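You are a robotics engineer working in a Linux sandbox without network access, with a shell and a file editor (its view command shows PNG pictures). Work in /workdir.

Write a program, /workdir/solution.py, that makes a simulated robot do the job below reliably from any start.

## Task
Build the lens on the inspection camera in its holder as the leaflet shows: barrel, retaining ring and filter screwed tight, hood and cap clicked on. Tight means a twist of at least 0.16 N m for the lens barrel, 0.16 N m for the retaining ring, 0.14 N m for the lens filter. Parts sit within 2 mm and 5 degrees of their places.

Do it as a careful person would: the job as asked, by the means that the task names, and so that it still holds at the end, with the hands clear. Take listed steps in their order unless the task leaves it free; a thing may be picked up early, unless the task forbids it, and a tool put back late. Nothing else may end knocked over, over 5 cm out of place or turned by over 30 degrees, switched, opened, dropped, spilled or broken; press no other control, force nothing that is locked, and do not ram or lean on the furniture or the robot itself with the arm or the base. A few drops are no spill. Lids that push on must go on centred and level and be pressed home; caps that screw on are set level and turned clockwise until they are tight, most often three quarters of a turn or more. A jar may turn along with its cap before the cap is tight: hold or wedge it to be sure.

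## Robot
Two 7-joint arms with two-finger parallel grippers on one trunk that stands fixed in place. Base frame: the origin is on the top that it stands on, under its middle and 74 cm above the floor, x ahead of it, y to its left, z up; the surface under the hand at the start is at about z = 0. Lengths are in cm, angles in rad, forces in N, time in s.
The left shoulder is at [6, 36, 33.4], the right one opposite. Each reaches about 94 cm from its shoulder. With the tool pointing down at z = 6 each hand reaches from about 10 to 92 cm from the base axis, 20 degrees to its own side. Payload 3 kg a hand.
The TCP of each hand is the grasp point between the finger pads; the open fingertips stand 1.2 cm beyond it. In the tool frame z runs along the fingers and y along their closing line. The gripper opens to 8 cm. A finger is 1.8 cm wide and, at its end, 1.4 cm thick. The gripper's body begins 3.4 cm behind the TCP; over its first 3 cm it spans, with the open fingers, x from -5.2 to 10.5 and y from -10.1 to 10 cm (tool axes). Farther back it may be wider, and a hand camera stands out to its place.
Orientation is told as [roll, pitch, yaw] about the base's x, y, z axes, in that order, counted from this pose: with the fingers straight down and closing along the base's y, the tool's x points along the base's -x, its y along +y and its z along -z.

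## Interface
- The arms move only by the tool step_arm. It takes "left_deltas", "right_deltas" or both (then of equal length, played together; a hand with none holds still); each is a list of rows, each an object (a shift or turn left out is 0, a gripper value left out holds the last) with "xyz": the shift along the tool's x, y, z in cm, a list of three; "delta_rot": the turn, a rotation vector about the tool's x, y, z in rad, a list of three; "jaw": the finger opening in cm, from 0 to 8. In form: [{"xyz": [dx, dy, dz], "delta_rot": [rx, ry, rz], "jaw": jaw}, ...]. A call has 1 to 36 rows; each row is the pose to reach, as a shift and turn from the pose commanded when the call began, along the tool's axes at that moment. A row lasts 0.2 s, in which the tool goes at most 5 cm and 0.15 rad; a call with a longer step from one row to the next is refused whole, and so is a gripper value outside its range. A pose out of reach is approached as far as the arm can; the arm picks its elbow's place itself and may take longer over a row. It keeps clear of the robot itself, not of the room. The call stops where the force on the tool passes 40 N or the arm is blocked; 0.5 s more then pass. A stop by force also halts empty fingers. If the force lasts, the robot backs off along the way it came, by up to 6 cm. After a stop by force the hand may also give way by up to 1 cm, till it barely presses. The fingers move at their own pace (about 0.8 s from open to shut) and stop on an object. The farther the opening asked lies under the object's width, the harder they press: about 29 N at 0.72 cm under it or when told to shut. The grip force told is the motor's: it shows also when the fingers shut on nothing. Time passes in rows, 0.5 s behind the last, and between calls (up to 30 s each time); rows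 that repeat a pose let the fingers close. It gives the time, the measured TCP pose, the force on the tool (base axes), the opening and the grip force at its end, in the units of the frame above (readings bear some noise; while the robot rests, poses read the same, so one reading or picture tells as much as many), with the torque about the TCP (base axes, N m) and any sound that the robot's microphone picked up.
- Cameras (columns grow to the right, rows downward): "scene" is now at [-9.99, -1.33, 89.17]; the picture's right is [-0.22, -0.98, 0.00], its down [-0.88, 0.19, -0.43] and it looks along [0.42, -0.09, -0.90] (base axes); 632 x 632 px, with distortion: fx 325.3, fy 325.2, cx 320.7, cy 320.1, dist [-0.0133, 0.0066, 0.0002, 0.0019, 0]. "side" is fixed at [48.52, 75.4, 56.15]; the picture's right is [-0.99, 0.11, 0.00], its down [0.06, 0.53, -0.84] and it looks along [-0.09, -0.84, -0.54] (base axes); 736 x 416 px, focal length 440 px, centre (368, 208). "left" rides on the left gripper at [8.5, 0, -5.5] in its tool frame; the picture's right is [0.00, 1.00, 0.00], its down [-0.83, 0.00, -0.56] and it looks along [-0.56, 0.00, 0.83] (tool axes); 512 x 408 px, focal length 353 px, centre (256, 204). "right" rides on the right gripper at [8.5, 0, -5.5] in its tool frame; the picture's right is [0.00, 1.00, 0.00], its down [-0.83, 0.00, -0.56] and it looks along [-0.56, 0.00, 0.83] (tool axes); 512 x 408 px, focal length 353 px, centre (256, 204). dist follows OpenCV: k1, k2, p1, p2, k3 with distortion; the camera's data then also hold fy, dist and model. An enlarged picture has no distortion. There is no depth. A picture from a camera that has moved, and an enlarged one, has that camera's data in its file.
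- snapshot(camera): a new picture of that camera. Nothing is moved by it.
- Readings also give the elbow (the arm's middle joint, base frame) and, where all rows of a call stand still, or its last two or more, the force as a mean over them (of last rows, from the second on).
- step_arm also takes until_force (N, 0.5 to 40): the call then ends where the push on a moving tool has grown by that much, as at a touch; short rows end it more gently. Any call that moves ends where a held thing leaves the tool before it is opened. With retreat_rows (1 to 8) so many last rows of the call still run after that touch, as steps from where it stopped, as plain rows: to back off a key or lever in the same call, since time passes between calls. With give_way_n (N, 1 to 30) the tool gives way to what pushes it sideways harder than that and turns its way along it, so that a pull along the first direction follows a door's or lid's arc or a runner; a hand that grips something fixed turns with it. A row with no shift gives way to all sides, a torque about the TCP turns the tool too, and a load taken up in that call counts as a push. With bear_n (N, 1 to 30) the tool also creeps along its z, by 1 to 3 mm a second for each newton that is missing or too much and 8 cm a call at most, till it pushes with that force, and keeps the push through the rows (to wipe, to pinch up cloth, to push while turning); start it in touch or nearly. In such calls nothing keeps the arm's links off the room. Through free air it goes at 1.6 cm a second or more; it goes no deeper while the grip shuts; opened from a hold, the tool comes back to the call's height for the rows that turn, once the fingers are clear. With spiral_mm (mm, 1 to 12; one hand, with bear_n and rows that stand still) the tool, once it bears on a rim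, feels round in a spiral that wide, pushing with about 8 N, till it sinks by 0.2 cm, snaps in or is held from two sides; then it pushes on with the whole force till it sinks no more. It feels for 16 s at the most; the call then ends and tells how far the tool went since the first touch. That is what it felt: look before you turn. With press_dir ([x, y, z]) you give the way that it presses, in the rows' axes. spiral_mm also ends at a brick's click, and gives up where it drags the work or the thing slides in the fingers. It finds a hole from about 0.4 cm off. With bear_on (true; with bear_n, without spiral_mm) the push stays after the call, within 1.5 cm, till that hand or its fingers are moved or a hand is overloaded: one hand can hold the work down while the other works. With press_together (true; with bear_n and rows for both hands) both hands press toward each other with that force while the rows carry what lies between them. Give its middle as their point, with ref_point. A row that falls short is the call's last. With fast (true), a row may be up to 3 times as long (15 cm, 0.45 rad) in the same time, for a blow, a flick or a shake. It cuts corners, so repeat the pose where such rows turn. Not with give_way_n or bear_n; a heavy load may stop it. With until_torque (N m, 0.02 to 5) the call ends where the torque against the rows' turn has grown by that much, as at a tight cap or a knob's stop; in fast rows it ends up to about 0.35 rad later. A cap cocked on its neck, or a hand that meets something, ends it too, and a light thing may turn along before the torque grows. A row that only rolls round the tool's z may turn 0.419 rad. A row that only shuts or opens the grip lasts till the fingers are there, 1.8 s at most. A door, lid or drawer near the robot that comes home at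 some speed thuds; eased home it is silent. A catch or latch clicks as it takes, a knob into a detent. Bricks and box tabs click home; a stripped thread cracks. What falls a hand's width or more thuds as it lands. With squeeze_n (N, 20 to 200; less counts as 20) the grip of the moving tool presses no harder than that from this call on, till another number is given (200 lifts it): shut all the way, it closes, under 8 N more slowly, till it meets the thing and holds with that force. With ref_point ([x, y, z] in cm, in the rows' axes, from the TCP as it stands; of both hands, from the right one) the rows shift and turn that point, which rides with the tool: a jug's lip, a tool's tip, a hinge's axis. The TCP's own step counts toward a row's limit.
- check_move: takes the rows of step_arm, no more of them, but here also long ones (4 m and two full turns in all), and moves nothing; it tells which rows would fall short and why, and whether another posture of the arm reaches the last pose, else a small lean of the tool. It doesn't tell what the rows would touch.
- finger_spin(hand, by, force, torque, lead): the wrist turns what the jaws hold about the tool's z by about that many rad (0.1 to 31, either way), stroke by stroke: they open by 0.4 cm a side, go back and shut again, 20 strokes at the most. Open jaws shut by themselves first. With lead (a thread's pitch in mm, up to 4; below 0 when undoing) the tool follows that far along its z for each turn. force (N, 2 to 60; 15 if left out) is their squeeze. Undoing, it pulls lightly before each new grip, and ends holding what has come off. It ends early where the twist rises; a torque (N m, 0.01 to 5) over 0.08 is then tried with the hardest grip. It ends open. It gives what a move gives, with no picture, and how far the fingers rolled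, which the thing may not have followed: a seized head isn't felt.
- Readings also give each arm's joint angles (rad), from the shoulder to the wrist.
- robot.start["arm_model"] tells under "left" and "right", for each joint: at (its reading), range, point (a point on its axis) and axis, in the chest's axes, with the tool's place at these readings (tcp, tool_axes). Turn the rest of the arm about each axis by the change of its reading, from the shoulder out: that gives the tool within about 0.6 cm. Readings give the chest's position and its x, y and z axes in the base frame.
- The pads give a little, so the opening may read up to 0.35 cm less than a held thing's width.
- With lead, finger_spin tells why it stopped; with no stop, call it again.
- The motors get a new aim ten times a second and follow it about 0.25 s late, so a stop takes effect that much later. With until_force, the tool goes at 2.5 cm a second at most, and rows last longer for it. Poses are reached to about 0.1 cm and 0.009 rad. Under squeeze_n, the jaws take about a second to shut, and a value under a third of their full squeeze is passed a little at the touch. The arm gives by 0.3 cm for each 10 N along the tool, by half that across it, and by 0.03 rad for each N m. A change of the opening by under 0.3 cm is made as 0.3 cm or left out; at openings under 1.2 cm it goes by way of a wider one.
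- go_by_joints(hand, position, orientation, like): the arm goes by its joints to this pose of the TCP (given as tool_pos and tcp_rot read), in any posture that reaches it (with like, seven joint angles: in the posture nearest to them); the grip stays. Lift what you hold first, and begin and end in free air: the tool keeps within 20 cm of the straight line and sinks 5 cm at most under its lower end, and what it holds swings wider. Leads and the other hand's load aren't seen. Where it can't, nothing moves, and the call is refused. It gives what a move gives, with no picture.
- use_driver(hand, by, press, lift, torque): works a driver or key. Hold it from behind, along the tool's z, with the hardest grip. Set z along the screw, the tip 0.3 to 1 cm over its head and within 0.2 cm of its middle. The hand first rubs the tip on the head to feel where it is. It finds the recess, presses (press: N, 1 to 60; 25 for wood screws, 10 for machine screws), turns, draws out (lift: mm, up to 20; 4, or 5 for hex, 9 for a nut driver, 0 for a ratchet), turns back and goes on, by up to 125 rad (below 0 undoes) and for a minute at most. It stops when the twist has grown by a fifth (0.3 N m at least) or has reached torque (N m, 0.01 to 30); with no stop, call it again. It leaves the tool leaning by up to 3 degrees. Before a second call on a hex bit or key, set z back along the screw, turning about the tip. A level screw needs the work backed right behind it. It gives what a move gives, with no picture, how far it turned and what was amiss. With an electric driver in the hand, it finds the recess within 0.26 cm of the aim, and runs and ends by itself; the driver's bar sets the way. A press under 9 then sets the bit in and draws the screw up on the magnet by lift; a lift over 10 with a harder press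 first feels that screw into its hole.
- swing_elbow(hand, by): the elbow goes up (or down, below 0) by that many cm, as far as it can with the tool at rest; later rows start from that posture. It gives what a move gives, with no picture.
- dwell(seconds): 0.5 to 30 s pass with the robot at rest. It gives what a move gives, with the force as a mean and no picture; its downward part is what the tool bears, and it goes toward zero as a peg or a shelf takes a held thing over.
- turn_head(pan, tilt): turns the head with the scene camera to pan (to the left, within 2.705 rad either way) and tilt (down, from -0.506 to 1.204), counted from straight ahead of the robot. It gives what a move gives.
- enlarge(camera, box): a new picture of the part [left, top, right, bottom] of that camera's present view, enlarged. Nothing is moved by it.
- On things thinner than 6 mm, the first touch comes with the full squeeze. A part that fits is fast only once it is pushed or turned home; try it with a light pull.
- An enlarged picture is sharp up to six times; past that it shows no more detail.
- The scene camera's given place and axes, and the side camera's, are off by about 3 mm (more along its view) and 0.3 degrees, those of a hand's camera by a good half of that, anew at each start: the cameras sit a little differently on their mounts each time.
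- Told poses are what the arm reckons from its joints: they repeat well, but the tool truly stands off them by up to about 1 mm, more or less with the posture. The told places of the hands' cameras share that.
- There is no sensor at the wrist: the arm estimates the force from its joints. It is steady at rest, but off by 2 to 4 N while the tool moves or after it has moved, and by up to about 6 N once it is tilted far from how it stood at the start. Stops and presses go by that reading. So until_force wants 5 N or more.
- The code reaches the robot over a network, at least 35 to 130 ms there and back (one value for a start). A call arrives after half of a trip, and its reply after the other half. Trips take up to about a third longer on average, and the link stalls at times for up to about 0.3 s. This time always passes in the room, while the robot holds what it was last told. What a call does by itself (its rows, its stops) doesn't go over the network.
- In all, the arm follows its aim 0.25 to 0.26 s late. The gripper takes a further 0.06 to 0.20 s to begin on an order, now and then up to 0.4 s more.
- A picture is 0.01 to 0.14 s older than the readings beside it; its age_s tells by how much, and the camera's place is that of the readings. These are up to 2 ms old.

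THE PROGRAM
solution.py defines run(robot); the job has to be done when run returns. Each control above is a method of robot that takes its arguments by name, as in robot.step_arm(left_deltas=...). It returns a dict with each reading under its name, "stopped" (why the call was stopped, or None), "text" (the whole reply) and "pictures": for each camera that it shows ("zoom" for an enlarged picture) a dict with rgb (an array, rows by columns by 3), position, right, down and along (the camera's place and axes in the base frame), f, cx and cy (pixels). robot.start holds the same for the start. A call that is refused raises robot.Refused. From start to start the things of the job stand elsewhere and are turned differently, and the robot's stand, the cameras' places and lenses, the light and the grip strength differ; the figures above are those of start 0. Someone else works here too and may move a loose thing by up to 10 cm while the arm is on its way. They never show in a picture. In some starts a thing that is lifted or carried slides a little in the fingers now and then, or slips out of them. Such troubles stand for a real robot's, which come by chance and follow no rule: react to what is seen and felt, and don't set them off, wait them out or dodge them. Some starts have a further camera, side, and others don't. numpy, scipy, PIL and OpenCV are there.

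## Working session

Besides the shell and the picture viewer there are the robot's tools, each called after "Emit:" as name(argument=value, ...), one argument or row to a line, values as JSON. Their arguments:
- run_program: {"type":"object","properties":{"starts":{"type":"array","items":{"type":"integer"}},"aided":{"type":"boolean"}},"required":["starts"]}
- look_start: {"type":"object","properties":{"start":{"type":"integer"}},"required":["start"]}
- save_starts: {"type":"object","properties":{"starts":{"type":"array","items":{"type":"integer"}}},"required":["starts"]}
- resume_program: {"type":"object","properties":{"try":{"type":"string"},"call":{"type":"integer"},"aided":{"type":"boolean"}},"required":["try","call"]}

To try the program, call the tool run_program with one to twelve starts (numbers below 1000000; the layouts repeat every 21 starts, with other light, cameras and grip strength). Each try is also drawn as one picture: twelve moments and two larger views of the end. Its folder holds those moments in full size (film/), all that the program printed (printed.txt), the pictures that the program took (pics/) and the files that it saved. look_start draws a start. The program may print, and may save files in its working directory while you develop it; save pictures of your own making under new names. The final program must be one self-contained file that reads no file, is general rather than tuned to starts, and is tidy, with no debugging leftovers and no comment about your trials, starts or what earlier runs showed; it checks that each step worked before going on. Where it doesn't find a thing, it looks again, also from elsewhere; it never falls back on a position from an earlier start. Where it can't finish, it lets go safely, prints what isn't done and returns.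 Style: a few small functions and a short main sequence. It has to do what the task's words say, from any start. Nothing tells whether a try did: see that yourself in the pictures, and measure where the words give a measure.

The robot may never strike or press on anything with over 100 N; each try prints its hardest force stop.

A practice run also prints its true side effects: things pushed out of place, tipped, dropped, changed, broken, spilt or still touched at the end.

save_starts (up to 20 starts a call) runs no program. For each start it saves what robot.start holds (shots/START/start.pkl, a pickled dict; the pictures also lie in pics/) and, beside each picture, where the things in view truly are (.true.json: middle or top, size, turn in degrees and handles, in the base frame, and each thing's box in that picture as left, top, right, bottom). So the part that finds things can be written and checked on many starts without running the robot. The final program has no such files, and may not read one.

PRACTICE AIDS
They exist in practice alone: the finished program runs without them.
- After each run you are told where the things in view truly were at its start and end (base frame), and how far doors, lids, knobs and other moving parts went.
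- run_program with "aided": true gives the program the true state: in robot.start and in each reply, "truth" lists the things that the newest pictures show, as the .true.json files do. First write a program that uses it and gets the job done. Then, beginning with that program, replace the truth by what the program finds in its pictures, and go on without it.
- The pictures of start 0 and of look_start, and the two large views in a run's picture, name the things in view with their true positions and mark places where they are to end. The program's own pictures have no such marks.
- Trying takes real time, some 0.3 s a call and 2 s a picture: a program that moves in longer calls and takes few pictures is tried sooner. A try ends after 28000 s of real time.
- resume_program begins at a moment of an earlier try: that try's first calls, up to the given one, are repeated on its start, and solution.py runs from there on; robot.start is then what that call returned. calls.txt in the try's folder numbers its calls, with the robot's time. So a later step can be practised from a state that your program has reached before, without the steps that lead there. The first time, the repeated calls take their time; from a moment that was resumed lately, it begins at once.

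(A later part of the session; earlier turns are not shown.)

```bash
cd /workdir && cat src/f_plan.py
```

```text
# ---------------------------------------------------------------- planning

FREE_POSTURES = ((-0.2, 0, 2.8, 0, 0.55, 0), (-0.3, 0, 2.3, 0, 1.15, 0))     # from the second joint on; the hand is low, or high


def part_balls(part):
    rims = np.repeat([[part.radius, z] for z in (0, part.height / 2, part.height)], 8, 0)
    return np.column_stack([part.foot + revolve(part, rims, np.arange(24) * math.tau / 8), np.zeros(24)])


def standing(part):
    return part.axis[2] > 0.9


def grasps(part):
    """Yields the tool's poses on the part, each with how awkward it is: 0 for those that can build it in."""
    if abs(part.axis[2]) > 0.7:
        floor = part.middle - part.height / 2 * UP
        for yaw, tilt in np.radians(grid(range(0, 360, 10), (0, -32, -25, -18, -10, 10, 20, 33, 45, 52))):
            reach = TIP * math.cos(tilt) + 0.9 * abs(math.sin(tilt))
            under_palm = part.height - (PALM - 0.6 - part.radius * abs(math.sin(tilt))) / math.cos(tilt)
            height = max(reach + (max(part.grip - 0.15, 0.25) if tilt else part.grip), under_palm)
            yield (floor + height * UP, tool_axes(yaw, tilt)), (3 + 2 * abs(tilt)) * (tilt != 0)
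            if tilt == 0 and floor[2] + height < TRAY_RIM + TIP + 0.05:
                yield (floor * [1, 1, 0] + (TRAY_RIM + TIP + 0.05) * UP, tool_axes(yaw)), 3.5
    else:
        level = tool_axes(math.atan2(part.axis[1], part.axis[0]))
        for end, lean, roll, skew in np.radians(grid((0, 180), (-30, -15, 0, 15, 30, 45, 52), (0, -18, 18), (0, -25, 25))):
            R = turn(skew * UP) @ turn(roll * part.axis) @ turn(-lean * np.cross(part.axis, UP)) @ turn(end * UP) @ level
            for way in (-1, 0, 1) if abs(lean) < 0.3 else [np.sign(lean)]:      # a leaning palm has to clear the end
                along = part.height / 2 + way * max(part.height / 2 - 2, 0)
                p = part.foot + along * part.axis - abs(roll) * 1.5 * R[:, 2]
                yield (p, R), 5 - 2 * lean - along / 4 + 4 * abs(roll) + 4 * abs(skew)


def withdrawn(pose, by=6):
    """The pose drawn back along the fingers, from where the hand's camera looks at the grasp's place."""
    return raised((pose[0] - by * pose[1][:, 2], pose[1]), by / 4)


class Planner:
    """Finds grasps, places and paths at which the whole arm is clear of the bench and the other arm."""

    def __init__(self, bench, arms):
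        self.bench, self.arms = bench, arms

    def hand_room(self, load, poses, jaw, but=(), above=0.12):
        balls = np.r_[hand_balls(jaw), part_balls(load)] if load else hand_balls(jaw)
        return self.bench.clearance(placed(balls, poses), but, above)

    def link_room(self, arm, postures):
        other, balls = self.arms[arm is self.arms[0]], arm.link_balls(postures)
        hand = np.array([(0, 0, -1, 5.5), (0, 7, -6, 5), (0, -7, -6, 5), (8, 0, -7, 4.5), (-3, 0, -7, 4)])
        others = np.r_[other.link_balls(other.read("joint angles")[None])[0], placed(hand, [other.aim])[0]]
        own = np.hstack([balls, placed(hand, arm.poses(postures))])[:, :, None]
        between = np.linalg.norm(own[..., :3] - others[:, :3], axis=-1) - own[..., 3] - others[:, 3]
        return np.minimum(self.bench.clearance(balls), between.min((1, 2)) - 2)

    def postures(self, arm, path):
        """The postures at the path's start from which the arm's links stay clear along it."""
        return [along[0] for along in arm.postures(path) if self.link_room(arm, along).min() > 0]

    def route(self, arm, goal, jaw):
        """The postures of a short, clear way to this one, or None. Only near its ends may the way be tight."""
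        start = arm.read("joint angles")
        ends = arm.poses(np.array([start, goal]))
        tight, links = self.hand_room(arm.load, ends, jaw), min(0, self.link_room(arm, start[None])[0] - 0.3)
        nodes = [start, goal, *arm.ladder(start), *arm.ladder(goal)]
        nodes += [np.r_[-arm.side * arm.bearing(p) + aside, rest] for p, _ in ends for aside in (0, -0.5, 0.5) for rest in FREE_POSTURES]

        def clear(a, b):
            postures = divided([nodes[a], nodes[b]], 0.05)
            poses = arm.poses(postures)
            off = np.array([[np.linalg.norm(p - end) for end, _ in ends] for p, _ in poses])
            needed = np.minimum(1.5, (tight + 0.05 * off).min(1)) - 0.15
            return self.link_room(arm, postures).min() > links and (self.hand_room(arm.load, poses, jaw, above=1) > needed).all()

        queue, reached = [(0, 0, [1])], set()
        while queue:
            _, length, way = heapq.heappop(queue)
            if way[0] not in reached and (len(way) == 1 or clear(*way[:2])):
                if way[0] == 0:
                    return [nodes[k] for k in way]
                reached.add(way[0])
                for k, node in enumerate(nodes):
                    longer = length + 0.2 + np.linalg.norm(node - nodes[way[0]])
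                    heapq.heappush(queue, (longer + np.linalg.norm(node - start), longer, [k, *way]))
        return None

    def picks(self, part, arms, last_used=None):
        """Ways to take the part, the best first, as (arm, pose, jaw, awkwardness)."""
        centred, awkward = zip(*grasps(part))
        choices, width = [], 2 * part.radius
        for jaw, aside, fuss in ((width + 1.4, 0, 0), (width + 0.7, 0, 0.7), (8, 3.65 - part.radius, 2), (8, part.radius - 3.65, 2)):
            poses = [(p + aside * R[:, 1], R) for p, R in centred]
            rooms = np.min([self.hand_room(None, [raised(pose, by) for pose in poses], opening, [part])
                            for by, opening in ((0, width), (0, jaw), (2.5, jaw), (5, jaw))], 0)
            for arm, (pose, room, extra) in itertools.product(arms, zip(poses, rooms, awkward)):
                wrist = np.linalg.norm(pose[0] - 21 * pose[1][:, 2] - arm.shoulder)
                if room > 0.03 and 14 < wrist < 78:
                    cost = extra + fuss + 2.5 * max(0, 0.9 - room) + 2 * (room < 0.15) + abs(arm.twist(*pose)) / 5
                    cost += wrist / 40 + (wrist < 33) + 0.2 * (arm is not last_used)
                    choices.append((cost, (arm, pose, jaw, extra)))
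        return [choice for _, choice in sorted(choices, key=lambda choice: choice[0])]

    def places(self, arm):
        """Free places on the bench at which this arm can take its load from above, the nearest first."""
        places = self.bench.floor(grid(np.arange(10, 60, 2.0), np.arange(-56, 57, 2.0), [0]))
        room = np.min([block.distance(places + 0.5 * UP) for block in self.bench.obstacles()], 0) - arm.load.radius
        space = np.min([block.distance(places + 6 * UP) for block in self.bench.furniture()], 0)
        reach = np.linalg.norm((places - arm.shoulder)[:, :2], axis=1)
        good = (room > 1.2) & (space > 6) & (29 < reach) & (reach < 62)
        good &= np.linalg.norm((places - self.bench.mount.foot)[:, :2], axis=1) > 15
        cost = np.linalg.norm(places - arm.aim[0], axis=1) / 10 - np.minimum(room, 4.5)
        return places[good][np.argsort(cost[good])]

    def within_reach(self, part, arms, awkward):
        """Whether the part can be taken with a grasp less awkward than that."""
        poses = [(arm, pose) for arm, pose, _, extra in self.picks(part, arms) if extra < awkward]
        return any(self.postures(arm, [withdrawn(pose), pose]) for arm, pose in poses[:30])

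    def rests(self, arm, jaw, awkward):
        """Yields poses that set the load down where it is better to take: standing if it can, else as it is."""
        holds = [arm.righted(arm.aim[1])] + [arm.righted(arm.aim[1], arm.load.settled(arm.carried().axis))] * (not standing(arm.carried()))
        for axes, place in itertools.product(holds, self.places(arm)[:120]):
            for twist in np.radians([0, -30, 30, -60, 60, -90, 90, -120, 120, -150, 150, 180]):
                R = turn(UP * (arm.bearing(place) + arm.side * twist - yaw_of(axes))) @ axes
                part = arm.load.resting(place, R @ arm.load.axis)
                pose = arm.bringing(part.foot, R)
                if self.hand_room(arm.load, [raised(pose, 0.25), withdrawn(pose)], jaw).min() > 0.6 and self.postures(arm, [pose]):
                    if self.within_reach(part, [arm], 0.1 if standing(part) else min(awkward, 2.5)):
                        yield pose
                    elif standing(part):
                        break
```

```bash
cd /workdir && cat src/g_job.py; cat dev/devhead.py dev/r1.py dev/mk.sh
```

```text
# ---------------------------------------------------------------- the job

VIEWPOINTS = ((27, 11, 0, 0), (29, 11, 0, 20), (29, 11, 0, 42), (29, 34, 0, 42), (29, 34, 0, 20), (27, 34, 0, 0),
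              (33, 24, 80, 0))              # of each hand's camera: x, y to its own side, yaw, tilt
MOUNT_VIEWS = ((0, 0, 10), (0, 5, 3.5), (0, 0, 3), (80, 0, 3), (-80, 0, 3), (-170, 0, 3))   # twist, aside, above
SQUEEZE = 25                                # N
TIGHT = 0.3                                 # N m
PITCH = 0.75                                # mm


def camera_fit(views, top):
    """The camera's error and the mount's top that best explain where each picture shows that top."""
    def misses(v):
        result = [v[:3] / 0.2, v[3:6] / 0.004]
        for picture, seen in views:
            local, corrected = (seen - picture.position) @ picture.axes, picture.corrected(v[:6])
            miss = ([*v[6:], top[2]] - corrected.position) @ corrected.axes - local
            result.append(miss @ axes_about(unit(local)) / [0.015, 0.015, 0.1])
        return np.concatenate(result)
    fit = least_squares(misses, np.r_[np.zeros(6), top[:2]], loss="soft_l1", x_scale="jac")
    log("camera", fit.x[:3], fit.x[3:6] * 1000, fit.x[6:], (fit.fun[6:].reshape(-1, 3) * [0.15, 0.15, 1]).ravel())  #dev
    return fit.x[:6], np.r_[fit.x[6:], top[2]]


class Job:
    def __init__(self, robot):
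        readings = dict(robot.start)
        self.arms = [Arm(robot, name, readings) for name in ("left", "right")]
        self.bench = Bench()
        self.planner = Planner(self.bench, self.arms)
        self.active = None

    # -- getting about

    def travel(self, arm, goal, then=()):
        """Goes there if there is a clear way, and on from there. Only one arm works at a time; the other waits aside."""
        if goal is not arm.home:
            self.park(self.arms[arm is self.arms[0]])
            self.active = arm
        jaw = 2 * arm.load.radius if arm.load else 8
        postures = self.planner.hand_room(arm.load, [goal], jaw)[0] > 0 and self.planner.postures(arm, [goal, *then])
        if postures and not any("no clear posture" in arm.objections([pose]) for pose in (goal, *then)):
            for posture in postures:
                way = self.planner.route(arm, posture, jaw)
                if way and arm.swing(way, goal) and not (then and "short" in arm.objections(then)):
                    return True
        return False

    def park(self, arm):
        if np.linalg.norm(arm.aim[0] - arm.home[0]) > 1 and not self.travel(arm, arm.home):
            raise Trouble(f"the {arm.name} arm has no way out")

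    # -- finding things

    def tour(self):
        """Yields the hand cameras' pictures from all over the bench."""
        for arm in sorted(self.arms, key=lambda arm: arm is not self.active):
            for x, y, yaw, tilt in VIEWPOINTS:
                R = tool_axes(arm.side * deg(yaw), deg(tilt))
                if self.travel(arm, ([x, arm.side * y, 38] - R @ CAMERA_PLACE, R)):
                    yield arm, arm.picture()
                else: log("no way to viewpoint", arm.name, x, y, yaw, tilt)  #dev

    def locate(self, tumbled=()):
        """Finds all loose parts, and the mount if it is not yet known, by an enlarged look at every spot."""
        bench, sightings, looked = self.bench, [], []
        wanted = bench.loose() + [bench.mount] * (bench.mount.foot is None)
        for arm, picture in self.tour():
            for spot in find_spots(picture):
                known = bench.furniture() + [body(seen) for _, seen, score in sightings if score > 0.5]
                if min(block.distance(spot) for block in known) > 0.5 and sum(apart(spot, s) < 2.5 for s in looked) < 2:
                    looked.append(spot)
                    zoom = arm.picture(spot, 7.5)
                    sightings += [(part, *bench.guess(part, spot, zoom, 4, part in tumbled)) for part in wanted]
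        if bench.mount.foot is None:
            bench.mount = replace(max((s for s in sightings if s[0] is bench.mount), key=lambda s: s[2])[1], patch=None)
        bench.assign(sightings)
        log("located", len(looked), [(p.name, p.foot) for p in bench.loose() if p.foot is None])  #dev

    def calibrate(self, arm):
        """Finds how the hand's camera truly sits, from views of the mount from all round."""
        mount, views = self.bench.mount, []
        for twist, aside, above in MOUNT_VIEWS:
            R = arm.facing(mount.top, deg(twist))
            if self.travel(arm, (mount.top + above * UP - aside * R[:, 0], R)):
                picture = arm.picture(mount.middle, 4)
                seen, fit = recognise([mount], picture, grid(span(1, 0.1), span(1, 0.1), [0]), rise=0.2)
                note(picture, seen, "mount", fit)  #dev
                if fit > 0.15:
                    views.append((picture, seen.top))
        if len(views) < 3:
            raise Trouble("the camera's mount is not to be seen")
        arm.camera_error, arm.mount = camera_fit(views, mount.top)
        mount.foot = arm.mount - mount.height * UP

    def inspect(self, arm, part):
        """Measures a loose part from close by."""
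        picture = arm.picture(part.middle, max(part.radius, part.height / 2) + 2)
        axes = [turn(yaw * UP) @ part.axis for yaw in ([0] if abs(part.axis[2]) > 0.9 else span(0.15, 0.05))]
        shifts = grid(span(1, 0.1), span(1, 0.1), [0])
        guesses = [part.turned(axis) for axis in axes]
        seen, fit = recognise(guesses, picture, shifts, lean=0.001 if len(axes) == 1 else 0.03)
        note(picture, seen, "inspect", fit, seen.foot - part.foot)  #dev
        if fit < 0.2:
            part.move_to(None)
            raise Trouble(f"the {part.name} is not where it was")
        part.move_to(seen)

    # -- handling a part

    def take(self, part):
        """Lifts the part; returns the arm and how awkward its grasp is."""
        for arm, pose, jaw, awkward in self.planner.picks(part, self.arms, self.active)[:150]:
            if self.travel(arm, withdrawn(pose), [raised(pose, 3), pose]):
                break
        else:
            raise Trouble(f"the {part.name} is out of reach")
        log("take", part.name, arm.name, "twist", arm.twist(*pose), "z", pose[1][:, 2], "jaw", jaw, "awkward", awkward, pose[0], arm.read("joint angles"))  #dev
        expected = replace(part)
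        arm.grip(8)
        self.inspect(arm, part)
        swung = turn(np.cross(expected.axis, part.axis) * UP)
        p, R = pose = part.middle + swung @ (pose[0] - expected.middle), swung @ pose[1]
        arm.go([raised(pose, part.middle[2] + part.depth + 2.8 - p[2])], jaw=jaw)
        stopped = arm.follow([pose], step=0.6, until_force=10)
        arm.grip(0, squeeze_n=SQUEEZE)
        log("  gap", arm.read("finger_gap"), arm.read("grasp_force"), arm.pose()[0] - pose[0], stopped)  #dev
        if not arm.holds(part):
            raise Trouble(f"the fingers missed the {part.name}")
        arm.hold(part)
        arm.load = arm.load.centred()
        part.move_to(None)
        arm.rise(2.5)
        self.examine(arm)
        return arm, awkward

    def examine(self, arm):
        """Measures how the load sits in the fingers."""
        part, R = arm.carried(), arm.pose()[1]
        picture = arm.picture(part.middle, max(part.radius, part.height / 2) + 1.2)
        guesses = [part.turned(turn(R[:, 1] * lean) @ part.axis) for lean in span(0.2, 0.1)]
        seen, fit = recognise(guesses, picture, grid(span(0.8, 0.1), span(0.2, 0.1), [0]) @ R.T, rise=0.1, lean=0.05)
        note(picture, seen, "held", fit, R.T @ (seen.foot - part.foot), np.degrees(R.T @ (seen.axis - part.axis)))  #dev
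        if fit > 0.2:
            arm.hold(seen)

    def put_down(self, arm, part, awkward):
        """Sets the load down at a free place."""
        jaw = min(2 * part.radius + 1.4, 8)
        for pose in itertools.islice(self.planner.rests(arm, jaw, awkward), 20):
            if self.travel(arm, raised(pose, 1.5), [pose, withdrawn(pose)]):
                break
        else:
            raise Trouble(f"there is no room to set the {part.name} down")
        log("put down", arm.twist(*pose), pose[1][:, 2], pose[0])  #dev
        log("  ", arm.follow([raised(pose, -0.15)], step=0.15, until_force=6), arm.carried().foot)  #dev
        part.move_to(part.resting(self.bench.floor(arm.carried().middle), part.settled(arm.carried().axis)))
        arm.release(jaw)
        arm.go([withdrawn(arm.aim)], step=1.5)

    def fetch(self, part):
        """Takes the part standing and from above, setting it down on the way if that needs a new grasp."""
        for _ in range(5):
            arm, awkward = self.take(part)
            if not awkward:
                return arm
            self.put_down(arm, part, awkward)
        raise Trouble(f"the {part.name} cannot be taken from above")

    # -- building

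    def bring(self, arm, part):
        """Carries the load beside the lens and measures both; returns the point that its foot has to pass."""
        built = self.bench.built
        highest = max([self.bench.mount, *built], key=lambda other: other.top[2])
        highest = replace(highest, foot=np.r_[arm.mount[:2], highest.seat], among=[p for p in built if p is not highest])
        for twist in (0, -30, 30, -60, 60, -90, 90):
            R = arm.righted(arm.facing(highest.top, deg(twist)))
            over, home = (arm.bringing(np.r_[arm.mount[:2], z], R) for z in (highest.top[2] + 1.5, part.seat))
            if self.travel(arm, (over[0] - 5 * R[:, 0], R), [over, home]):
                break
        else:
            raise Trouble("the lens is out of reach")
        self.examine(arm)
        picture = arm.picture(highest.top, highest.radius + 1)
        seen, fit = recognise([highest], picture, grid(span(0.4, 0.05), span(0.4, 0.05), [0]))
        note(picture, seen, "top", fit, seen.top - highest.top)  #dev
        if fit < 0.15:
            raise Trouble(f"the {highest.name} is not to be seen on top")
        return seen.top + np.clip(highest.top - seen.top, -0.03, 0.03)

    def lower(self, arm, part, entry):
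        """Lowers the load through the entry till it sits or the palm is down on the lens."""
        R = arm.righted(arm.aim[1])
        start = arm.bringing(entry + 0.25 * UP, R)
        arm.go([raised(start, 1.2), start], step=1)
        arm.home_in(start)
        lowest = max(part.seat - 0.2, entry[2] + 0.4 - PALM - arm.load.foot[2])
        stopped = arm.follow([raised(arm.aim, lowest - arm.carried().foot[2])], step=0.15, until_force=7)
        log("  lowered", arm.carried().foot - [*entry[:2], part.seat], bool(stopped), arm.read("ft_force"))  #dev

    def verify(self, arm, part):
        """Checks from close by that the part sits in its place."""
        built = replace(part, foot=np.r_[arm.mount[:2], part.seat], axis=UP, among=self.bench.built)
        picture = arm.picture(built.middle, max(part.radius, part.height / 2) + 1)
        seen, fit = recognise([built], picture, grid(span(0.1, 0.1), span(0.1, 0.1), span(1.5, 0.1)), rise=0.1, lean=0.03)
        note(picture, seen, "verify", fit, seen.foot - built.foot, np.degrees(seen.axis[:2]))  #dev
        part.move_to(built)
        self.bench.built.append(part)

    def screw(self, arm, part):
        """Turns the part clockwise till it is tight."""
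        pose = arm.aim
        arm.release(2 * part.radius + 1.4)
        for _ in range(3):
            reply = arm.call("finger_spin", hand=arm.name, by=18, force=15, torque=TIGHT, lead=PITCH)
            log("  spin", reply["fingers rolled"], reply["strokes"], arm.pose()[0] - pose[0], arm.read("tcp_rot") * 100, reply["stopped"])  #dev
            arm.settle()
            if reply["stopped"]:
                return
            pose = np.r_[pose[0][:2], arm.aim[0][2]], pose[1]
            arm.go([pose])
        raise Trouble(f"the {part.name} does not get tight")

    def click(self, arm, part):
        """Presses the part home with the fingertips on its rim."""
        p, R = arm.aim
        top = arm.carried().top
        arm.release(2 * part.radius + 1.4)
        arm.go([(top + (TIP + 0.5) * UP, R)], step=1)
        arm.grip(2 * part.radius - 1.5)
        reply = arm.call("step_arm", **{f"{arm.name}_deltas": [{}] * 15}, bear_n=30)
        log("  press", arm.pose()[0] - top - TIP * UP, arm.read("ft_force"), [l for l in reply["text"].split("\n") if not l.startswith(("left", "right", "chest", "head"))], [k for k in reply if not k.startswith(("left", "right"))])  #dev
        arm.settle()
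        arm.follow([raised(arm.aim, 1.5)], step=0.5)
        log("  after", arm.pose()[0] - top - TIP * UP)  #dev

    def build_in(self, part):
        arm = self.fetch(part)
        entry = self.bring(arm, part)
        self.lower(arm, part, entry)
        if part.joint == "screw":
            self.screw(arm, part)
        elif part.joint == "click":
            self.click(arm, part)
        else:
            arm.release(2 * part.radius + 1.4)
        arm.rise(max(entry[2], part.seat + part.height) + 3.5 - arm.aim[0][2], jaw=8)
        self.verify(arm, part)

    def survey(self):
        for arm in self.arms:
            self.park(arm)
        self.bench.learn([picture for _, picture in self.tour()])
        self.locate()
        for arm in sorted(self.arms, key=lambda arm: arm is not self.active):
            self.calibrate(arm)


import pickle, time, os
np.set_printoptions(precision=2, suppress=True, linewidth=200)
def log(*a): print(*[round(float(v), 2) if isinstance(v, (float, np.floating)) else v for v in a], flush=True)
def plain(p): return {k: getattr(p, k) for k in ('position', 'axes', 'f', 'centre', 'rgb')}
NOTES = []; TRUTH = [{}]
def note(picture, seen, what, *a):
    log(f"  [{len(NOTES)}]", what, seen.name, *a, *(["| true", t['centre'][:2], t['foot_top_z'], t['tilt'], "seen", seen.middle[:2], seen.foot[2]] if (t := TRUTH[0].get(seen.name)) else []))
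    d = plain(picture); d['rgb'] = cv2.imencode('.png', d['rgb'])[1]
    NOTES.append((what, seen.name, seen.foot, seen.axis, [(p.name, p.foot) for p in seen.among], d, a[0]))
class Counted:
    def __init__(s, robot): s.r = robot; s.start = robot.start; s.n = 0; s.last = {}; s.clock = 0
    def __getattr__(s, k):
        f = getattr(s.r, k)
        if not callable(f) or k == 'Refused': return f
        def g(**a):
            r = f(**a); s.n += 1
            for line_ in r['text'].split('\n'):
                if any(w in line_.lower() for w in ('sound', 'heard', 'click', 'thud', 'crack')): log('   ~', s.n, line_[:200])
            if r.get('stopped'): log('   !', s.n, k, r["stopped"].replace("; the commanded pose now lies on the row's line, as far along as the tool got", "").replace("the force on the tool changed by as much as was asked", "touch")[:200])
            if k == 'enlarge' and 'truth' in r: s.truth = {t['name']: t for t in r['truth']}; TRUTH[0] = s.truth
            s.last = r; s.clock = r.get('clock', s.clock); return r
        return g
def save_state(job, robot, tag):
    b = job.bench
    st = dict(n=robot.n, model=robot.start['arm_model'], chest=robot.start['chest position'], parts=[(p.foot, p.axis) for p in b.parts], mount=b.mount.foot, built=len(b.built),
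              trays=[(t.middle, t.axes, t.half, t.rounding) for t in b.trays], leaflet=[(t.middle, t.axes, t.half, t.rounding) for t in b.leaflet], limits=b.limits,
              arms=[(a.camera_error, a.mount, a.offsets, a.aim, a.load and (a.load.name, a.load.foot, a.load.axis)) for a in job.arms], readings={k: v for k, v in job.arms[0].readings.items() if k.startswith(('left_', 'right_'))},
              active=job.active and job.active.name)
    pickle.dump(st, open(f'state_{tag}.pkl', 'wb')); log('STATE', tag, 'call', robot.n, 'clock', robot.clock)
def load_state(robot, f):
    st = pickle.load(open(f, 'rb')); robot.n = st['n']
    robot.start = {'arm_model': st['model'], 'chest position': st['chest'], **st['readings'], **{k: v for k, v in robot.start.items() if k.startswith(('left_', 'right_'))}}
    job = Job(robot); b = job.bench
    for p, (f_, a) in zip(b.parts, st['parts']): p.foot, p.axis = f_, a
    b.mount.foot, b.mount.axis, b.mount.patch = st['mount'], UP, None; b.built = b.parts[:st['built']]; b.trays = [Block(*t) for t in st['trays']]; b.leaflet = [Block(*t) for t in st['leaflet']]; b.limits = st['limits']
    for a, (e, m, o, aim, load) in zip(job.arms, st['arms']):
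        a.camera_error, a.mount, a.offsets, a.aim = e, m, o, aim
        if load: a.load = [p for p in b.parts if p.name == load[0]][0].at(*load[1:])
        if a.name == st['active']: job.active = a
    return job


def run(robot):
    robot = Counted(robot)
    try:
        if robot.start['clock'] > 1: job = load_state(robot, '/workdir/dev/state.pkl')
        else:
            job = Job(robot); job.survey(); save_state(job, robot, 0)
        for part in job.bench.loose():
            job.build_in(part); save_state(job, robot, len(job.bench.built))
    finally:
        save_state(job, robot, 'end')
        pickle.dump(NOTES, open('notes.pkl', 'wb'))
#!/bin/bash
cd /workdir; cat src/*.py dev/devhead.py dev/${1:-r1}.py > solution.py; python3 -m py_compile solution.py && echo built
```

```bash
cd /workdir && for f in data fake lay t13 notes refit; do echo "--- $f"; cat dev/$f.py; done; ls runs | tail -20; ls runs/030*; cat runs/030*/printed.txt | head -80
```

```text
--- data
import sys,pickle,glob,os,time
sys.path.insert(0,'/workdir/dev'); from mont import mont
import numpy as np
np.set_printoptions(precision=2,suppress=True,linewidth=170)
def src(*names):
    import types
    m=types.ModuleType('S'); sys.modules['S']=m
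    code=''.join(open(f).read() for f in sorted(glob.glob('/workdir/src/*.py')) if not names or os.path.basename(f)[0] in names)
    open('/tmp/S.py','w').write(code); exec(compile(code,'/tmp/S.py','exec'),m.__dict__); return m
def surveys(S,pat='*'):
    for f in sorted(glob.glob(f'/workdir/runs/{pat}/D.pkl')):
        D=pickle.load(open(f,'rb'))
        if len(D)!=4: continue
        yield f.split('/')[-2],D[0],[S.Picture(*[w[k] for k in('position','axes','f','centre','rgb')]) for _,w in D[1]]
def dots(pic,P,im=None,col=(0,255,0),k=1):
    import cv2
    if im is None: im=cv2.resize((255*(pic.rgb[:,:,::-1]/255.)**.7).astype('u1'),None,fx=k,fy=k,interpolation=cv2.INTER_CUBIC)
    for u,v in pic.project(np.array(P))*k:
        if 0<=u<im.shape[1] and 0<=v<im.shape[0]: im[int(v),max(0,int(u)-1):int(u)+1]=col
    return im
--- fake
from data import *
from scipy.spatial.transform import Rotation
class Fake:
    """kinematic stand-in"""
    def __init__(s,n,S=None):
        s.start=pickle.load(open(f'/workdir/shots/{n}/start.pkl','rb')); s.S=S; s.R=dict(s.start); s.t=0
        if S: s.arms={k:S.Arm(s,k,s.R) for k in('left','right')}
    def set(s,name,p,R,j):
        s.R[name+'_tool_pos']=np.array(p); s.R[name+'_tcp_rot']=Rotation.from_matrix(R@s.S.tool_axes(0).T).as_euler('xyz'); s.R[name+'_joint angles']=np.array(j)
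    def reply(s): return {**{k:v for k,v in s.R.items() if k.startswith(('left_','right_'))},'stopped':None,'text':''}
    def step_arm(s,**k):
        for name in('left','right'):
            if name+'_deltas' in k:
                a=s.arms[name]; p,R=a.pose(); j=a.read('joint angles')[None]
                for r in k[name+'_deltas']:
                    if 'jaw' in r: s.R[name+'_finger_gap']=r['jaw']
                    q=(p+R@r['xyz'],R@s.S.turn(r['delta_rot'])); j=a.solve(*q,j); s.t+=0.2
                    if np.isnan(j[0,0]): break
                    s.set(name,*q,j[0])
        s.t+=.5; s.n+=1
        return s.reply()
    n=0
    class Refused(Exception): pass
    def check_move(s,**k): return {'text':''}
    def go_by_joints(s,hand,position,orientation,like):
        s.t+=1+abs(np.array(like)-s.R[hand+'_joint angles']).max()*1.25; s.n+=1
        s.R[hand+'_joint angles']=np.array(like); s.R[hand+'_tool_pos']=np.array(position); s.R[hand+'_tcp_rot']=np.array(orientation); return s.reply()
--- lay
# cache of layouts (bench furniture + true parts)
from fake import *
def layouts(S,which=None):
    fn='/workdir/dev/lay.pkl'; L=pickle.load(open(fn,'rb')) if os.path.exists(fn) else {}
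    for f in sorted(glob.glob('/workdir/runs/01[3-9]_*/D.pkl'))+['/workdir/runs/012_start13/D.pkl']:
        n=int(f.split('start')[1].split('/')[0])%21
        if n in L: continue
        T,W,Z,_=pickle.load(open(f,'rb')); b=S.Bench(); b.learn([S.Picture(**w) for _,w in W])
        m=max((b.guess(b.mount,s,S.Picture(**z),3) for _,s,z in Z),key=lambda q:q[1])[0]; P=[]
        for p in b.parts:
            t=T[p.name]; c=np.array(t['centre'])
            if 'barrel' in p.name:
                G=[b.guess(p,s,S.Picture(**z),4) for _,s,z in Z if S.apart(s,c)<5] or [b.guess(p,c,S.Picture(**w),1) for _,w in W if S.Picture(**w).shows(c)]
                g=max(G,key=lambda q:q[1])[0]; P.append((g.foot,g.axis))
            else: P.append((np.r_[c[:2],t['foot_top_z'][0]],S.UP))
        tb=lambda B:[(t.middle,t.axes,t.half,t.rounding) for t in B]
        L[n]=dict(mount=m.foot,parts=P,trays=tb(b.trays),leaflet=tb(b.leaflet),limits=b.limits); pickle.dump(L,open(fn,'wb'))
    for n in sorted(L):
        if which and n not in which: continue
        st=L[n]; r=Fake(n,S); job=S.Job(r); b=job.bench
        for p,(f_,a) in zip(b.parts,st['parts']): p.foot,p.axis=f_,a
        b.mount.foot,b.mount.axis=st['mount'],S.UP; b.trays=[S.Block(*t) for t in st['trays']]; b.leaflet=[S.Block(*t) for t in st['leaflet']]; b.limits=st['limits']
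        for a in job.arms: job.park(a); a.mount=b.mount.top
        yield n,r,job
--- t13
from lay import *
import collections
S=src(); S.log=lambda *a:None
which=[int(v) for v in sys.argv[1:]]
for n,r,job in layouts(S,which):
    b=job.bench; t0=time.time()
    for p in b.parts:
        W=job.planner.picks(p,job.arms); C=collections.Counter(); got=None
        for k,(arm,pose,jaw,extra) in enumerate(W[:300]):
            g=S.withdrawn(pose); path=[g,S.raised(pose,4),pose]
            if job.planner.hand_room(None,[g],8)[0]<=0: C['hand']+=1; continue
            J=job.planner.postures(arm,path)
            if not J: C['link' if len(arm.postures(path)) else 'ik']+=1; continue
            j=next((j for j in J if job.planner.route(arm,j,8)),None)
            if j is None: C['route']+=1; continue
            got=j; break
        if got is None: print(n,'!!!',p.name,p.middle,len(W),dict(C))
        elif k>30 or C['route'] or (extra and 'barrel' not in p.name) or jaw==8 or extra>4: print('   ',n,p.name,p.middle,k,arm.name,'r',round(S.apart(p.middle,arm.shoulder),1),'extra',round(extra,2),'jaw',round(jaw,1),'n',len(W),'tilt',round(np.degrees(np.arctan2(pose[1][2,0],-pose[1][2,2]))),'tw',round(arm.twist(*pose),1),'q5',round(got[4],1),dict(C))
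        p.foot=None
    if time.time()-t0>25: print(n,'t',round(time.time()-t0))
--- notes
# usage: notes.py run idx... -> out/n.png
from data import *
import cv2
def load(S,run):
    N=pickle.load(open(glob.glob(f'/workdir/runs/{run}*/notes.pkl')[-1] if not run.endswith('.pkl') else run,'rb')); out=[]
    P={p.name:p for p in S.PARTS+[S.MOUNT]}
    for what,name,foot,axis,among,d,fit in N:
        d=dict(d); d['rgb']=cv2.imdecode(d['rgb'],1)
        p=S.replace(P[name],foot=foot,axis=axis,among=[P[n].at(f) for n,f in among])
        out.append((what,p,S.Picture(**d),fit))
    return out
def draw(S,p,pic,k=1,n=60):
    return dots(pic,S.outline(p,pic.position,n)[0],k=k)
if __name__=='__main__':
    S=src(); N=load(S,sys.argv[1]); sc=float(os.environ.get('SC',1)); cols=int(os.environ.get('COLS',3))
    I=[int(i) for i in sys.argv[2:]] or range(len(N))
    mont([draw(S,N[i][1],N[i][2]) if not os.environ.get('RAW') else dots(N[i][2],[N[i][1].top]) for i in I],cols,'/workdir/out/n.png',sc,[f'{i} {N[i][0]} {N[i][1].name} {N[i][3]:.2f}' for i in I])
--- refit
# re-run fits on stored notes with current models
from notes import *
S=src(); from numpy import r_
for run,idx in (('030',[0,6,7,13,14,18,19,23,24,28,29,33]),('031',[11,12,20,21,27,28,34,35,43,44]),('036',[3,4,12,13]),('028',[0,1,2,3]),('026',[4,9,14,19,24]),('023',[16,21])):
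    N=load(S,run); P={p.name:p for p in S.PARTS+[S.replace(S.MOUNT,patch=None)]}; order=[p.name for p in S.PARTS]
    for i in idx:
        what,p,pic,f0=N[i]; xy=np.array([30.81,-12.76])
        k=order.index(p.name)
        if what=='top' and p.name=='front lens cell': k=7; among=[q for q in S.PARTS[:{6:8,13:9,18:10,23:11,11:8,20:9,27:10,34:11}[i]] if q is not S.PARTS[7]]
        else: among=S.PARTS[:k]
        q=S.replace(S.PARTS[k],foot=r_[xy,S.PARTS[k].seat],axis=S.UP,among=[a.at(r_[xy,a.seat]) for a in among])
        t=time.time()
        if what=='top': s,f=S.recognise([q],pic,S.grid(S.span(.4,.05),S.span(.4,.05),[0]))
        else: s,f=S.recognise([q],pic,S.grid(S.span(.1,.1),S.span(.1,.1),np.arange(-.1,1.5,.1)),rise=.1,lean=.03)
        s2,f2=S.recognise([q],pic,S.grid(S.span(.1,.05),S.span(.1,.05),[0]),rise=.05,lean=.01)
        print(run,i,what,q.name,round(f0,2),'->',round(f,2),s.middle-q.middle,np.degrees(s.axis[:2]).round(1),'| at seat',round(f2,2),s2.middle-q.middle,round(time.time()-t,1))
017_start0
018_start0
019_start0
020_start0
021_start0
022_start0
023_start0
024_start0
025_start0
026_start0
027_start0
028_start0
029_start0
030_start0
031_start0
032_start0
033_start0
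034_start0
035_start0
036_start0
calls.txt
film
film.png
notes.pkl
pics
printed.txt
solution.py
state_10.pkl
state_11.pkl
state_12.pkl
state_13.pkl
state_8.pkl
state_9.pkl
state_end.pkl
  spin 17.45 7 [-0.07 -0.05 -0.29] [   0.6   -1.2 -100.3] None
   ! 483 finger_spin the twist at the wrist rose to the torque asked for
  spin 7.37 5 [-0.05 -0.04 -0.07] [ 0.  -0.3 22.7] the twist at the wrist rose to the torque asked for
  [0] verify lens barrel 0.48 [ 0.09  0.02 -0.09] [-0.32 -0.17] | true [30.8, -12.8] [4.4, 12.6] 0 seen [ 30.87 -12.74] 4.31
STATE 8 call 485 clock 576.0
take iris ring right twist -0.0 z [-0.66  0.24 -0.71] jaw 8 awkward 4.57 [ 18.64 -40.65   2.03] [-0.27  0.06 -0.08  2.88  0.01  0.99 -0.01]
  [1] inspect iris ring 0.4 [-0.14 -0.28  0.  ] | true [18.1, -42.0] [0.0, 1.4] 0 seen [ 18.07 -42.11] -0.0
  gap 4.59 23.0 [0.06 0.01 0.  ] None
  [2] held iris ring 0.71 [ 0.06 -0.   -0.02] [ 0.48 -0.    0.48] | true [18.4, -41.0] [2.5, 3.9] 0 seen [ 18.41 -40.92] 2.61
put down 0.0 [-0.69  0.2  -0.7 ] [ 34.09 -44.02   2.78]
   ! 504 step_arm stopped in row 11 (right hand): touch
   stopped in row 11 (right hand): the force on the tool changed by as much as was asked; the commanded pose now lies on the row's line, as far along as the tool got [ 33.97 -43.99   0.84]
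take iris ring right twist 0.07 z [ 0.  0. -1.] jaw 6.2 awkward 0.0 [ 33.97 -43.98   2.7 ] [-1.04  0.29  0.91  2.56  2.6  -0.46 -2.45]
  [3] inspect iris ring 0.6 [ 0.07 -0.01  0.  ] | true [34.0, -44.0] [0.8, 2.2] 0 seen [ 34.04 -44.  ] 0.8
  gap 4.62 22.9 [-0.03  0.04  0.02] None
  [4] held iris ring 0.64 [ 0.05  0.02 -0.05] [1.25 0.11 0.02] | true [34.1, -44.0] [3.3, 4.8] 0 seen [ 34.08 -43.98] 3.38
  refused [ 48.03 -27.51  11.65] [-0.02  0.1   0.35  2.68  1.17  0.1  -1.08]
  [5] held iris ring 0.65 [-0.05 -0.01  0.02] [ 0.2  -0.09  0.01] | true [34.5, -9.3] [14.0, 15.5] 2 seen [34.52 -9.26] 14.09
  [6] top front lens cell 0.88 [ 0.04 -0.01 -0.  ] | true [30.9, -12.8] [11.1, 12.7] 0 seen [ 30.84 -12.76] 11.1
  miss [ 0.01 -0.71  0.  ]
  miss [0.11 0.09 0.  ]
  lowered [0.01 0.03 2.54] False [-0.4  1.7  1. ]
  [7] verify iris ring 0.49 [ 0.05  0.13 -0.8 ] [0.14 0.11] | true [30.8, -12.8] [5.3, 6.7] 0 seen [ 30.86 -12.62] 4.45
STATE 9 call 536 clock 632.6
take scale ring right twist 0.07 z [ 0.  0. -1.] jaw 6.1 awkward 3.5 [ 25.6  -50.1    2.95] [-1.68  0.22  1.23  2.72  2.59 -0.41 -2.4 ]
  [8] inspect scale ring 0.56 [-0.06 -0.18  0.  ] | true [25.5, -50.3] [0.8, 2.0] 0 seen [ 25.54 -50.28] 0.8
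  gap 4.56 22.0 [-0.02  0.02  0.01] None
  [9] held scale ring 0.69 [ 0.04 -0.02 -0.03] [ 1.19 -0.13  0.02] | true [25.5, -50.3] [3.3, 4.6] 0 seen [ 25.49 -50.25] 3.38
put down 0.0 [-0.02  0.01 -1.  ] [ 34.07 -46.01   2.91]
   ! 556 step_arm stopped in row 11 (right hand): touch
   stopped in row 11 (right hand): the force on the tool changed by as much as was asked; the commanded pose now lies on the row's line, as far along as the tool got [ 34.   -46.01   0.83]
take scale ring right twist 0.01 z [ 0.  0. -1.] jaw 6.1 awkward 0.0 [ 34.   -46.01   2.5 ] [-1.06  0.31  0.85  2.52  2.6  -0.47 -2.53]
  [10] inspect scale ring 0.53 [ 0.07 -0.03  0.  ] | true [34.0, -46.1] [0.8, 2.0] 0 seen [ 34.07 -46.05] 0.8
  gap 4.59 23.4 [-0.02  0.03 -0.01] None
  [11] held scale ring 0.69 [ 0.04 -0.01 -0.06] [ 1.08 -0.17  0.01] | true [34.0, -46.1] [3.3, 4.5] 0 seen [ 34.01 -46.01] 3.31
  refused [ 48.7  -28.86  11.75] [-0.03  0.11  0.32  2.67  1.18  0.1  -1.13]
  [12] held scale ring 0.66 [-0.02 -0.01  0.04] [ 0.33 -0.13  0.01] | true [34.4, -9.4] [14.0, 15.3] 1 seen [34.42 -9.32] 14.07
  [13] top front lens cell 0.92 [ 0.07 -0.05 -0.  ] | true [30.9, -12.8] [11.1, 12.7] 0 seen [ 30.87 -12.8 ] 11.1
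  miss [ 0.24 -0.15 -0.  ]
  lowered [-0.06  0.03  1.34] False [-0.3  0.6  0.8]
  [14] verify scale ring 0.56 [ 0.1   0.06 -0.48] [ 0.13 -0.04] | true [30.7, -12.8] [6.7, 7.9] 0 seen [ 30.9  -12.69] 6.17
STATE 10 call 585 clock 686.3
take focus ring right twist 0.36 z [ 0.  0. -1.] jaw 6.22 awkward 0.0 [ 39.2  -23.56   3.8 ] [ 0.31 -0.07  0.05  2.87  0.01  0.33  0.35]
  [15] inspect focus ring 0.48 [-0.18 -0.12  0.  ] | true [39.0, -23.7] [0.8, 4.4] 0 seen [ 39.02 -23.68] 0.8
  gap 4.71 22.9 [0.03 0.01 0.05] None
  [16] held focus ring 0.71 [ 0.01  0.02 -0.07] [0.59 0.01 0.  ] | true [39.0, -23.7] [3.3, 6.9] 0 seen [ 38.96 -23.69] 3.34
  [17] held focus ring 0.74 [-0.03 -0.06 -0.05] [0.08 0.21 0.  ] | true [34.5, -9.3] [14.1, 17.8] 1 seen [34.49 -9.27] 14.21
  [18] top front lens cell 0.9 [ 0.05 -0.02  0.  ] | true [30.8, -12.8] [11.1, 12.7] 0 seen [ 30.85 -12.77] 11.1
  miss [-0.51 -0.48 -0.  ]
  miss [-0.01  0.62 -0.  ]
  miss [-0.41 -0.48 -0.  ]
   ! 611 step_arm stopped in row 36 (right hand): touch
  lowered [-0.01 -0.01  0.22] True [1.2 0.6 2.2]
  [19] verify focus ring 0.56 [-0.07 -0.01  0.33] [2.08 1.15] | true [30.8, -12.8] [7.9, 11.5] 0 seen [ 30.8  -12.73] 8.18
STATE 11 call 614 clock 716.5
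take retaining ring left twist -1.42 z [ 0.  0. -1.] jaw 6.18 awkward 0.0 [ 17.9  -22.23   1.7 ] [ 1.33  0.5   0.04  2.05 -0.03  0.59 -1.4 ]
  [20] inspect retaining ring 0.36 [-0.23  0.03 -0.  ] | true [17.7, -22.2] [0.0, 2.0] 0 seen [ 17.67 -22.2 ] -0.0
  gap 4.62 22.4 [ 0.03  0.02 -0.02] None
  [21] held retaining ring 0.59 [-0.1  -0.01  0.1 ] [ 0.08 -0.22  0.  ] | true [17.6, -22.2] [2.5, 4.5] 0 seen [ 17.57 -22.19] 2.32
  [22] held retaining ring 0.55 [0.04 0.02 0.06] [-0.12 -0.29  0.  ] | true [33.1, -17.1] [14.3, 16.3] 0 seen [ 33.19 -17.17] 14.11
  [23] top front lens cell 0.86 [-0.02 -0.   -0.  ] | true [30.8, -12.8] [11.1, 12.7] 0 seen [ 30.84 -12.79] 11.1
  miss [-0.84  0.19  0.  ]
  miss [-0.14  0.09  0.  ]
  lowered [-0.05 -0.04 -0.15] False [ 2.4 -0.8  3. ]
  spin 17.99 7 [ 0.09 -0.12 -0.21] [ -0.2   0.4 287.4] None
   ! 646 finger_spin the twist at the wrist rose to the torque asked for
  spin 7.23 5 [ 0.12 -0.03  0.01] [  -1.2   -0.9 -220.8] the twist at the wrist rose to the torque asked for
  [24] verify retaining ring 0.65 [-0.04 -0.02 -0.53] [-0.5  -1.13] | true [30.8, -12.8] [11.7, 13.7] 0 seen [ 30.81 -12.83] 11.57
STATE 12 call 648 clock 856.0
take lens filter right twist 0.29 z [ 0.  0. -1.] jaw 6.16 awkward 0.0 [ 29.83 -58.64   1.45] [-0.67 -0.03 -0.09  2.94  0.01  0.23  0.28]
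  [25] inspect lens filter 0.67 [-0.15 -0.22 -0.  ] | true [29.7, -58.9] [0.0, 1.4] 0 seen [ 29.67 -58.86] -0.0
  gap 4.62 22.5 [ 0.05  0.05 -0.06] None
  [26] held lens filter 0.75 [-0.12 -0.02  0.08] [-0.17 -0.21  0.  ] | true [29.7, -58.9] [2.6, 4.0] 0 seen [ 29.78 -58.96] 2.51
  [27] held lens filter 0.71 [-0.05 -0.02 -0.03] [ 0.09  0.   -0.  ] | true [34.4, -9.4] [15.7, 17.1] 0 seen [34.49 -9.26] 15.63
  [28] top retaining ring 0.39 [-0.05 -0.07 -0.  ] | true [30.8, -12.8] [11.7, 13.7] 0 seen [ 30.76 -12.82] 12.1
  miss [-0.29 -0.16  0.  ]
  miss [-0.19 -0.16  0.  ]
  lowered [ 0.07  0.04 -0.16] False [1.2 1.9 1.8]
  spin 17.99 7 [ 0.15  0.16 -0.15] [   1.1   -0.3 -155.2] None
   ! 677 finger_spin the twist at the wrist rose to the torque asked for
```

```bash
cd /workdir && time python3 dev/refit.py; COLS=3 SC=0.7 RAW=1 python3 dev/notes.py 030 6 13 18 23 28 7
```

```text
030 0 verify lens barrel 0.48 -> 0.73 [ 0.05  0.01 -0.03] [-0.1 -0. ] | at seat 0.73 [ 0.05  0.01 -0.03] 0.1
030 6 top lens barrel 0.88 -> 0.0 [0. 0. 0.] [0. 0.] | at seat 0.0 [0. 0. 0.] 0.0
030 7 verify iris ring 0.49 -> 0.73 [-0.04  0.04  0.1 ] [-1.  -0.7] | at seat 0.68 [-0.03  0.06  0.01] 0.1
030 13 top lens barrel 0.92 -> 0.52 [ 0.01  0.01 -0.  ] [0. 0.] | at seat 0.59 [ 0.01  0.01 -0.04] 0.1
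030 14 verify scale ring 0.56 -> 0.51 [-0.04  0.01 -0.07] [-0.9 -1.5] | at seat 0.0 [0. 0. 0.] 0.0
030 18 top lens barrel 0.9 -> 0.0 [0. 0. 0.] [0. 0.] | at seat 0.0 [0. 0. 0.] 0.0
030 19 verify focus ring 0.56 -> 0.57 [-0.01  0.03  0.26] [2.2 1. ] | at seat 0.6 [-0.04  0.03  0.07] 0.1
030 23 top lens barrel 0.86 -> 0.0 [0. 0. 0.] [0. 0.] | at seat 0.0 [0. 0. 0.] 0.0
030 24 verify retaining ring 0.65 -> 0.71 [ 0.02 -0.04 -0.05] [0.1 0.1] | at seat 0.71 [ 0.02 -0.03 -0.04] 0.1
030 28 top retaining ring 0.39 -> 0.62 [-0.01  0.   -0.  ] [0. 0.] | at seat 0.61 [-0.    0.01 -0.03] 0.1
030 29 verify lens filter 0.74 -> 0.78 [ 0.01  0.03 -0.06] [0.6 0.3] | at seat 0.78 [ 0.01  0.03 -0.05] 0.1
030 33 top lens filter 0.43 -> 0.43 [-0.3   0.08  0.  ] [0. 0.] | at seat 0.71 [-0.02  0.01 -0.03] 0.1
031 11 top lens barrel 0.9 -> 0.0 [0. 0. 0.] [0. 0.] | at seat 0.0 [0. 0. 0.] 0.0
031 12 verify iris ring 0.57 -> 0.53 [-0.08 -0.09 -0.15] [ 0.  -0.5] | at seat 0.61 [ 0.   -0.01  0.01] 0.1
031 20 top lens barrel 0.85 -> 0.0 [0. 0. 0.] [0. 0.] | at seat 0.0 [0. 0. 0.] 0.0
031 21 verify scale ring 0.45 -> 0.52 [-0.02  0.   -0.05] [-1.  -1.7] | at seat 0.67 [-0.04  0.    0.02] 0.1
031 27 top lens barrel 0.85 -> 0.0 [0. 0. 0.] [0. 0.] | at seat 0.0 [0. 0. 0.] 0.0
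031 28 verify focus ring 0.44 -> 0.44 [-0.04  0.02  0.33] [2.  1.6] | at seat 0.69 [-0.03  0.03  0.07] 0.1
031 34 top lens barrel 0.91 -> 0.39 [ 0.04 -0.02 -0.  ] [0. 0.] | at seat 0.49 [ 0.02 -0.04 -0.03] 0.1
031 35 verify retaining ring 0.65 -> 0.7 [ 0.02 -0.03 -0.04] [0.  0.1] | at seat 0.7 [ 0.02 -0.03 -0.03] 0.1
031 43 top retaining ring 0.63 -> 0.64 [-0.03 -0.   -0.  ] [0. 0.] | at seat 0.66 [-0.02  0.   -0.03] 0.1
031 44 verify lens filter 0.68 -> 0.59 [ 0.05  0.1  -0.19] [2.5 0.7] | at seat 0.8 [ 0.04  0.03 -0.05] 0.1
036 3 top lens filter 0.45 -> 0.45 [-0.09 -0.04  0.  ] [-0.  0.] | at seat 0.45 [-0.07 -0.03 -0.03] 0.1
036 4 verify lens hood 0.88 -> 0.89 [ 0.02  0.02 -0.02] [-0.  -0.1] | at seat 0.89 [ 0.02  0.02 -0.02] 0.1
036 12 top lens hood 0.35 -> 0.37 [ 0.07  0.09 -0.  ] [-0.  0.] | at seat 0.47 [ 0.06  0.09 -0.1 ] 0.1
036 13 verify dust cap 0.86 -> 0.86 [0.03 0.05 0.03] [-0.1 -0.2] | at seat 0.87 [0.03 0.05 0.03] 0.1
028 0 verify lens barrel 0.53 -> 0.7 [0.02 0.06 0.16] [-0.2 -0.2] | at seat 0.7 [0.02 0.06 0.15] 0.1
028 1 verify lens barrel 0.38 -> 0.67 [0.03 0.07 0.08] [-0.2 -0.3] | at seat 0.67 [0.03 0.07 0.08] 0.1
028 2 verify lens barrel 0.16 -> 0.67 [-0.04  0.06  0.04] [ 0.1 -0.4] | at seat 0.67 [-0.04  0.06  0.04] 0.1
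028 3 verify lens barrel 0.14 -> 0.64 [-0.03  0.06  0.01] [ 0.1 -0.4] | at seat 0.63 [-0.03  0.06  0.01] 0.1
026 4 verify second lens cell 0.87 -> 0.87 [-0.02  0.02  0.02] [ 0.2 -0. ] | at seat 0.87 [-0.02  0.02  0.02] 0.0
026 9 verify aperture stop 0.73 -> 0.7 [ 0.05  0.12 -0.02] [-0.6 -0.8] | at seat 0.7 [0.03 0.1  0.02] 0.0
026 14 verify third lens cell 0.83 -> 0.73 [ 0.1  -0.04 -0.1 ] [0.1 0. ] | at seat 0.66 [ 0.07  0.03 -0.03] 0.0
026 19 verify long spacer 0.66 -> 0.66 [ 0.03 -0.1  -0.  ] [ 0.1 -0.7] | at seat 0.65 [ 0.04 -0.1  -0.01] 0.1
026 24 verify front lens cell 0.88 -> 0.88 [ 0.05 -0.03 -0.02] [ 0.  -0.1] | at seat 0.88 [ 0.05 -0.03 -0.02] 0.1
023 16 verify rear lens cell 0.83 -> 0.85 [ 0.02 -0.06 -0.06] [ 0.2 -0.4] | at seat 0.84 [ 0.02 -0.06 -0.05] 0.0
023 21 verify short spacer 0.71 -> 0.69 [0.06 0.01 0.03] [-0.7 -0.7] | at seat 0.7 [ 0.04 -0.    0.05] 0.0
real	0m3.671s
user	0m3.755s
sys	0m0.090s
```

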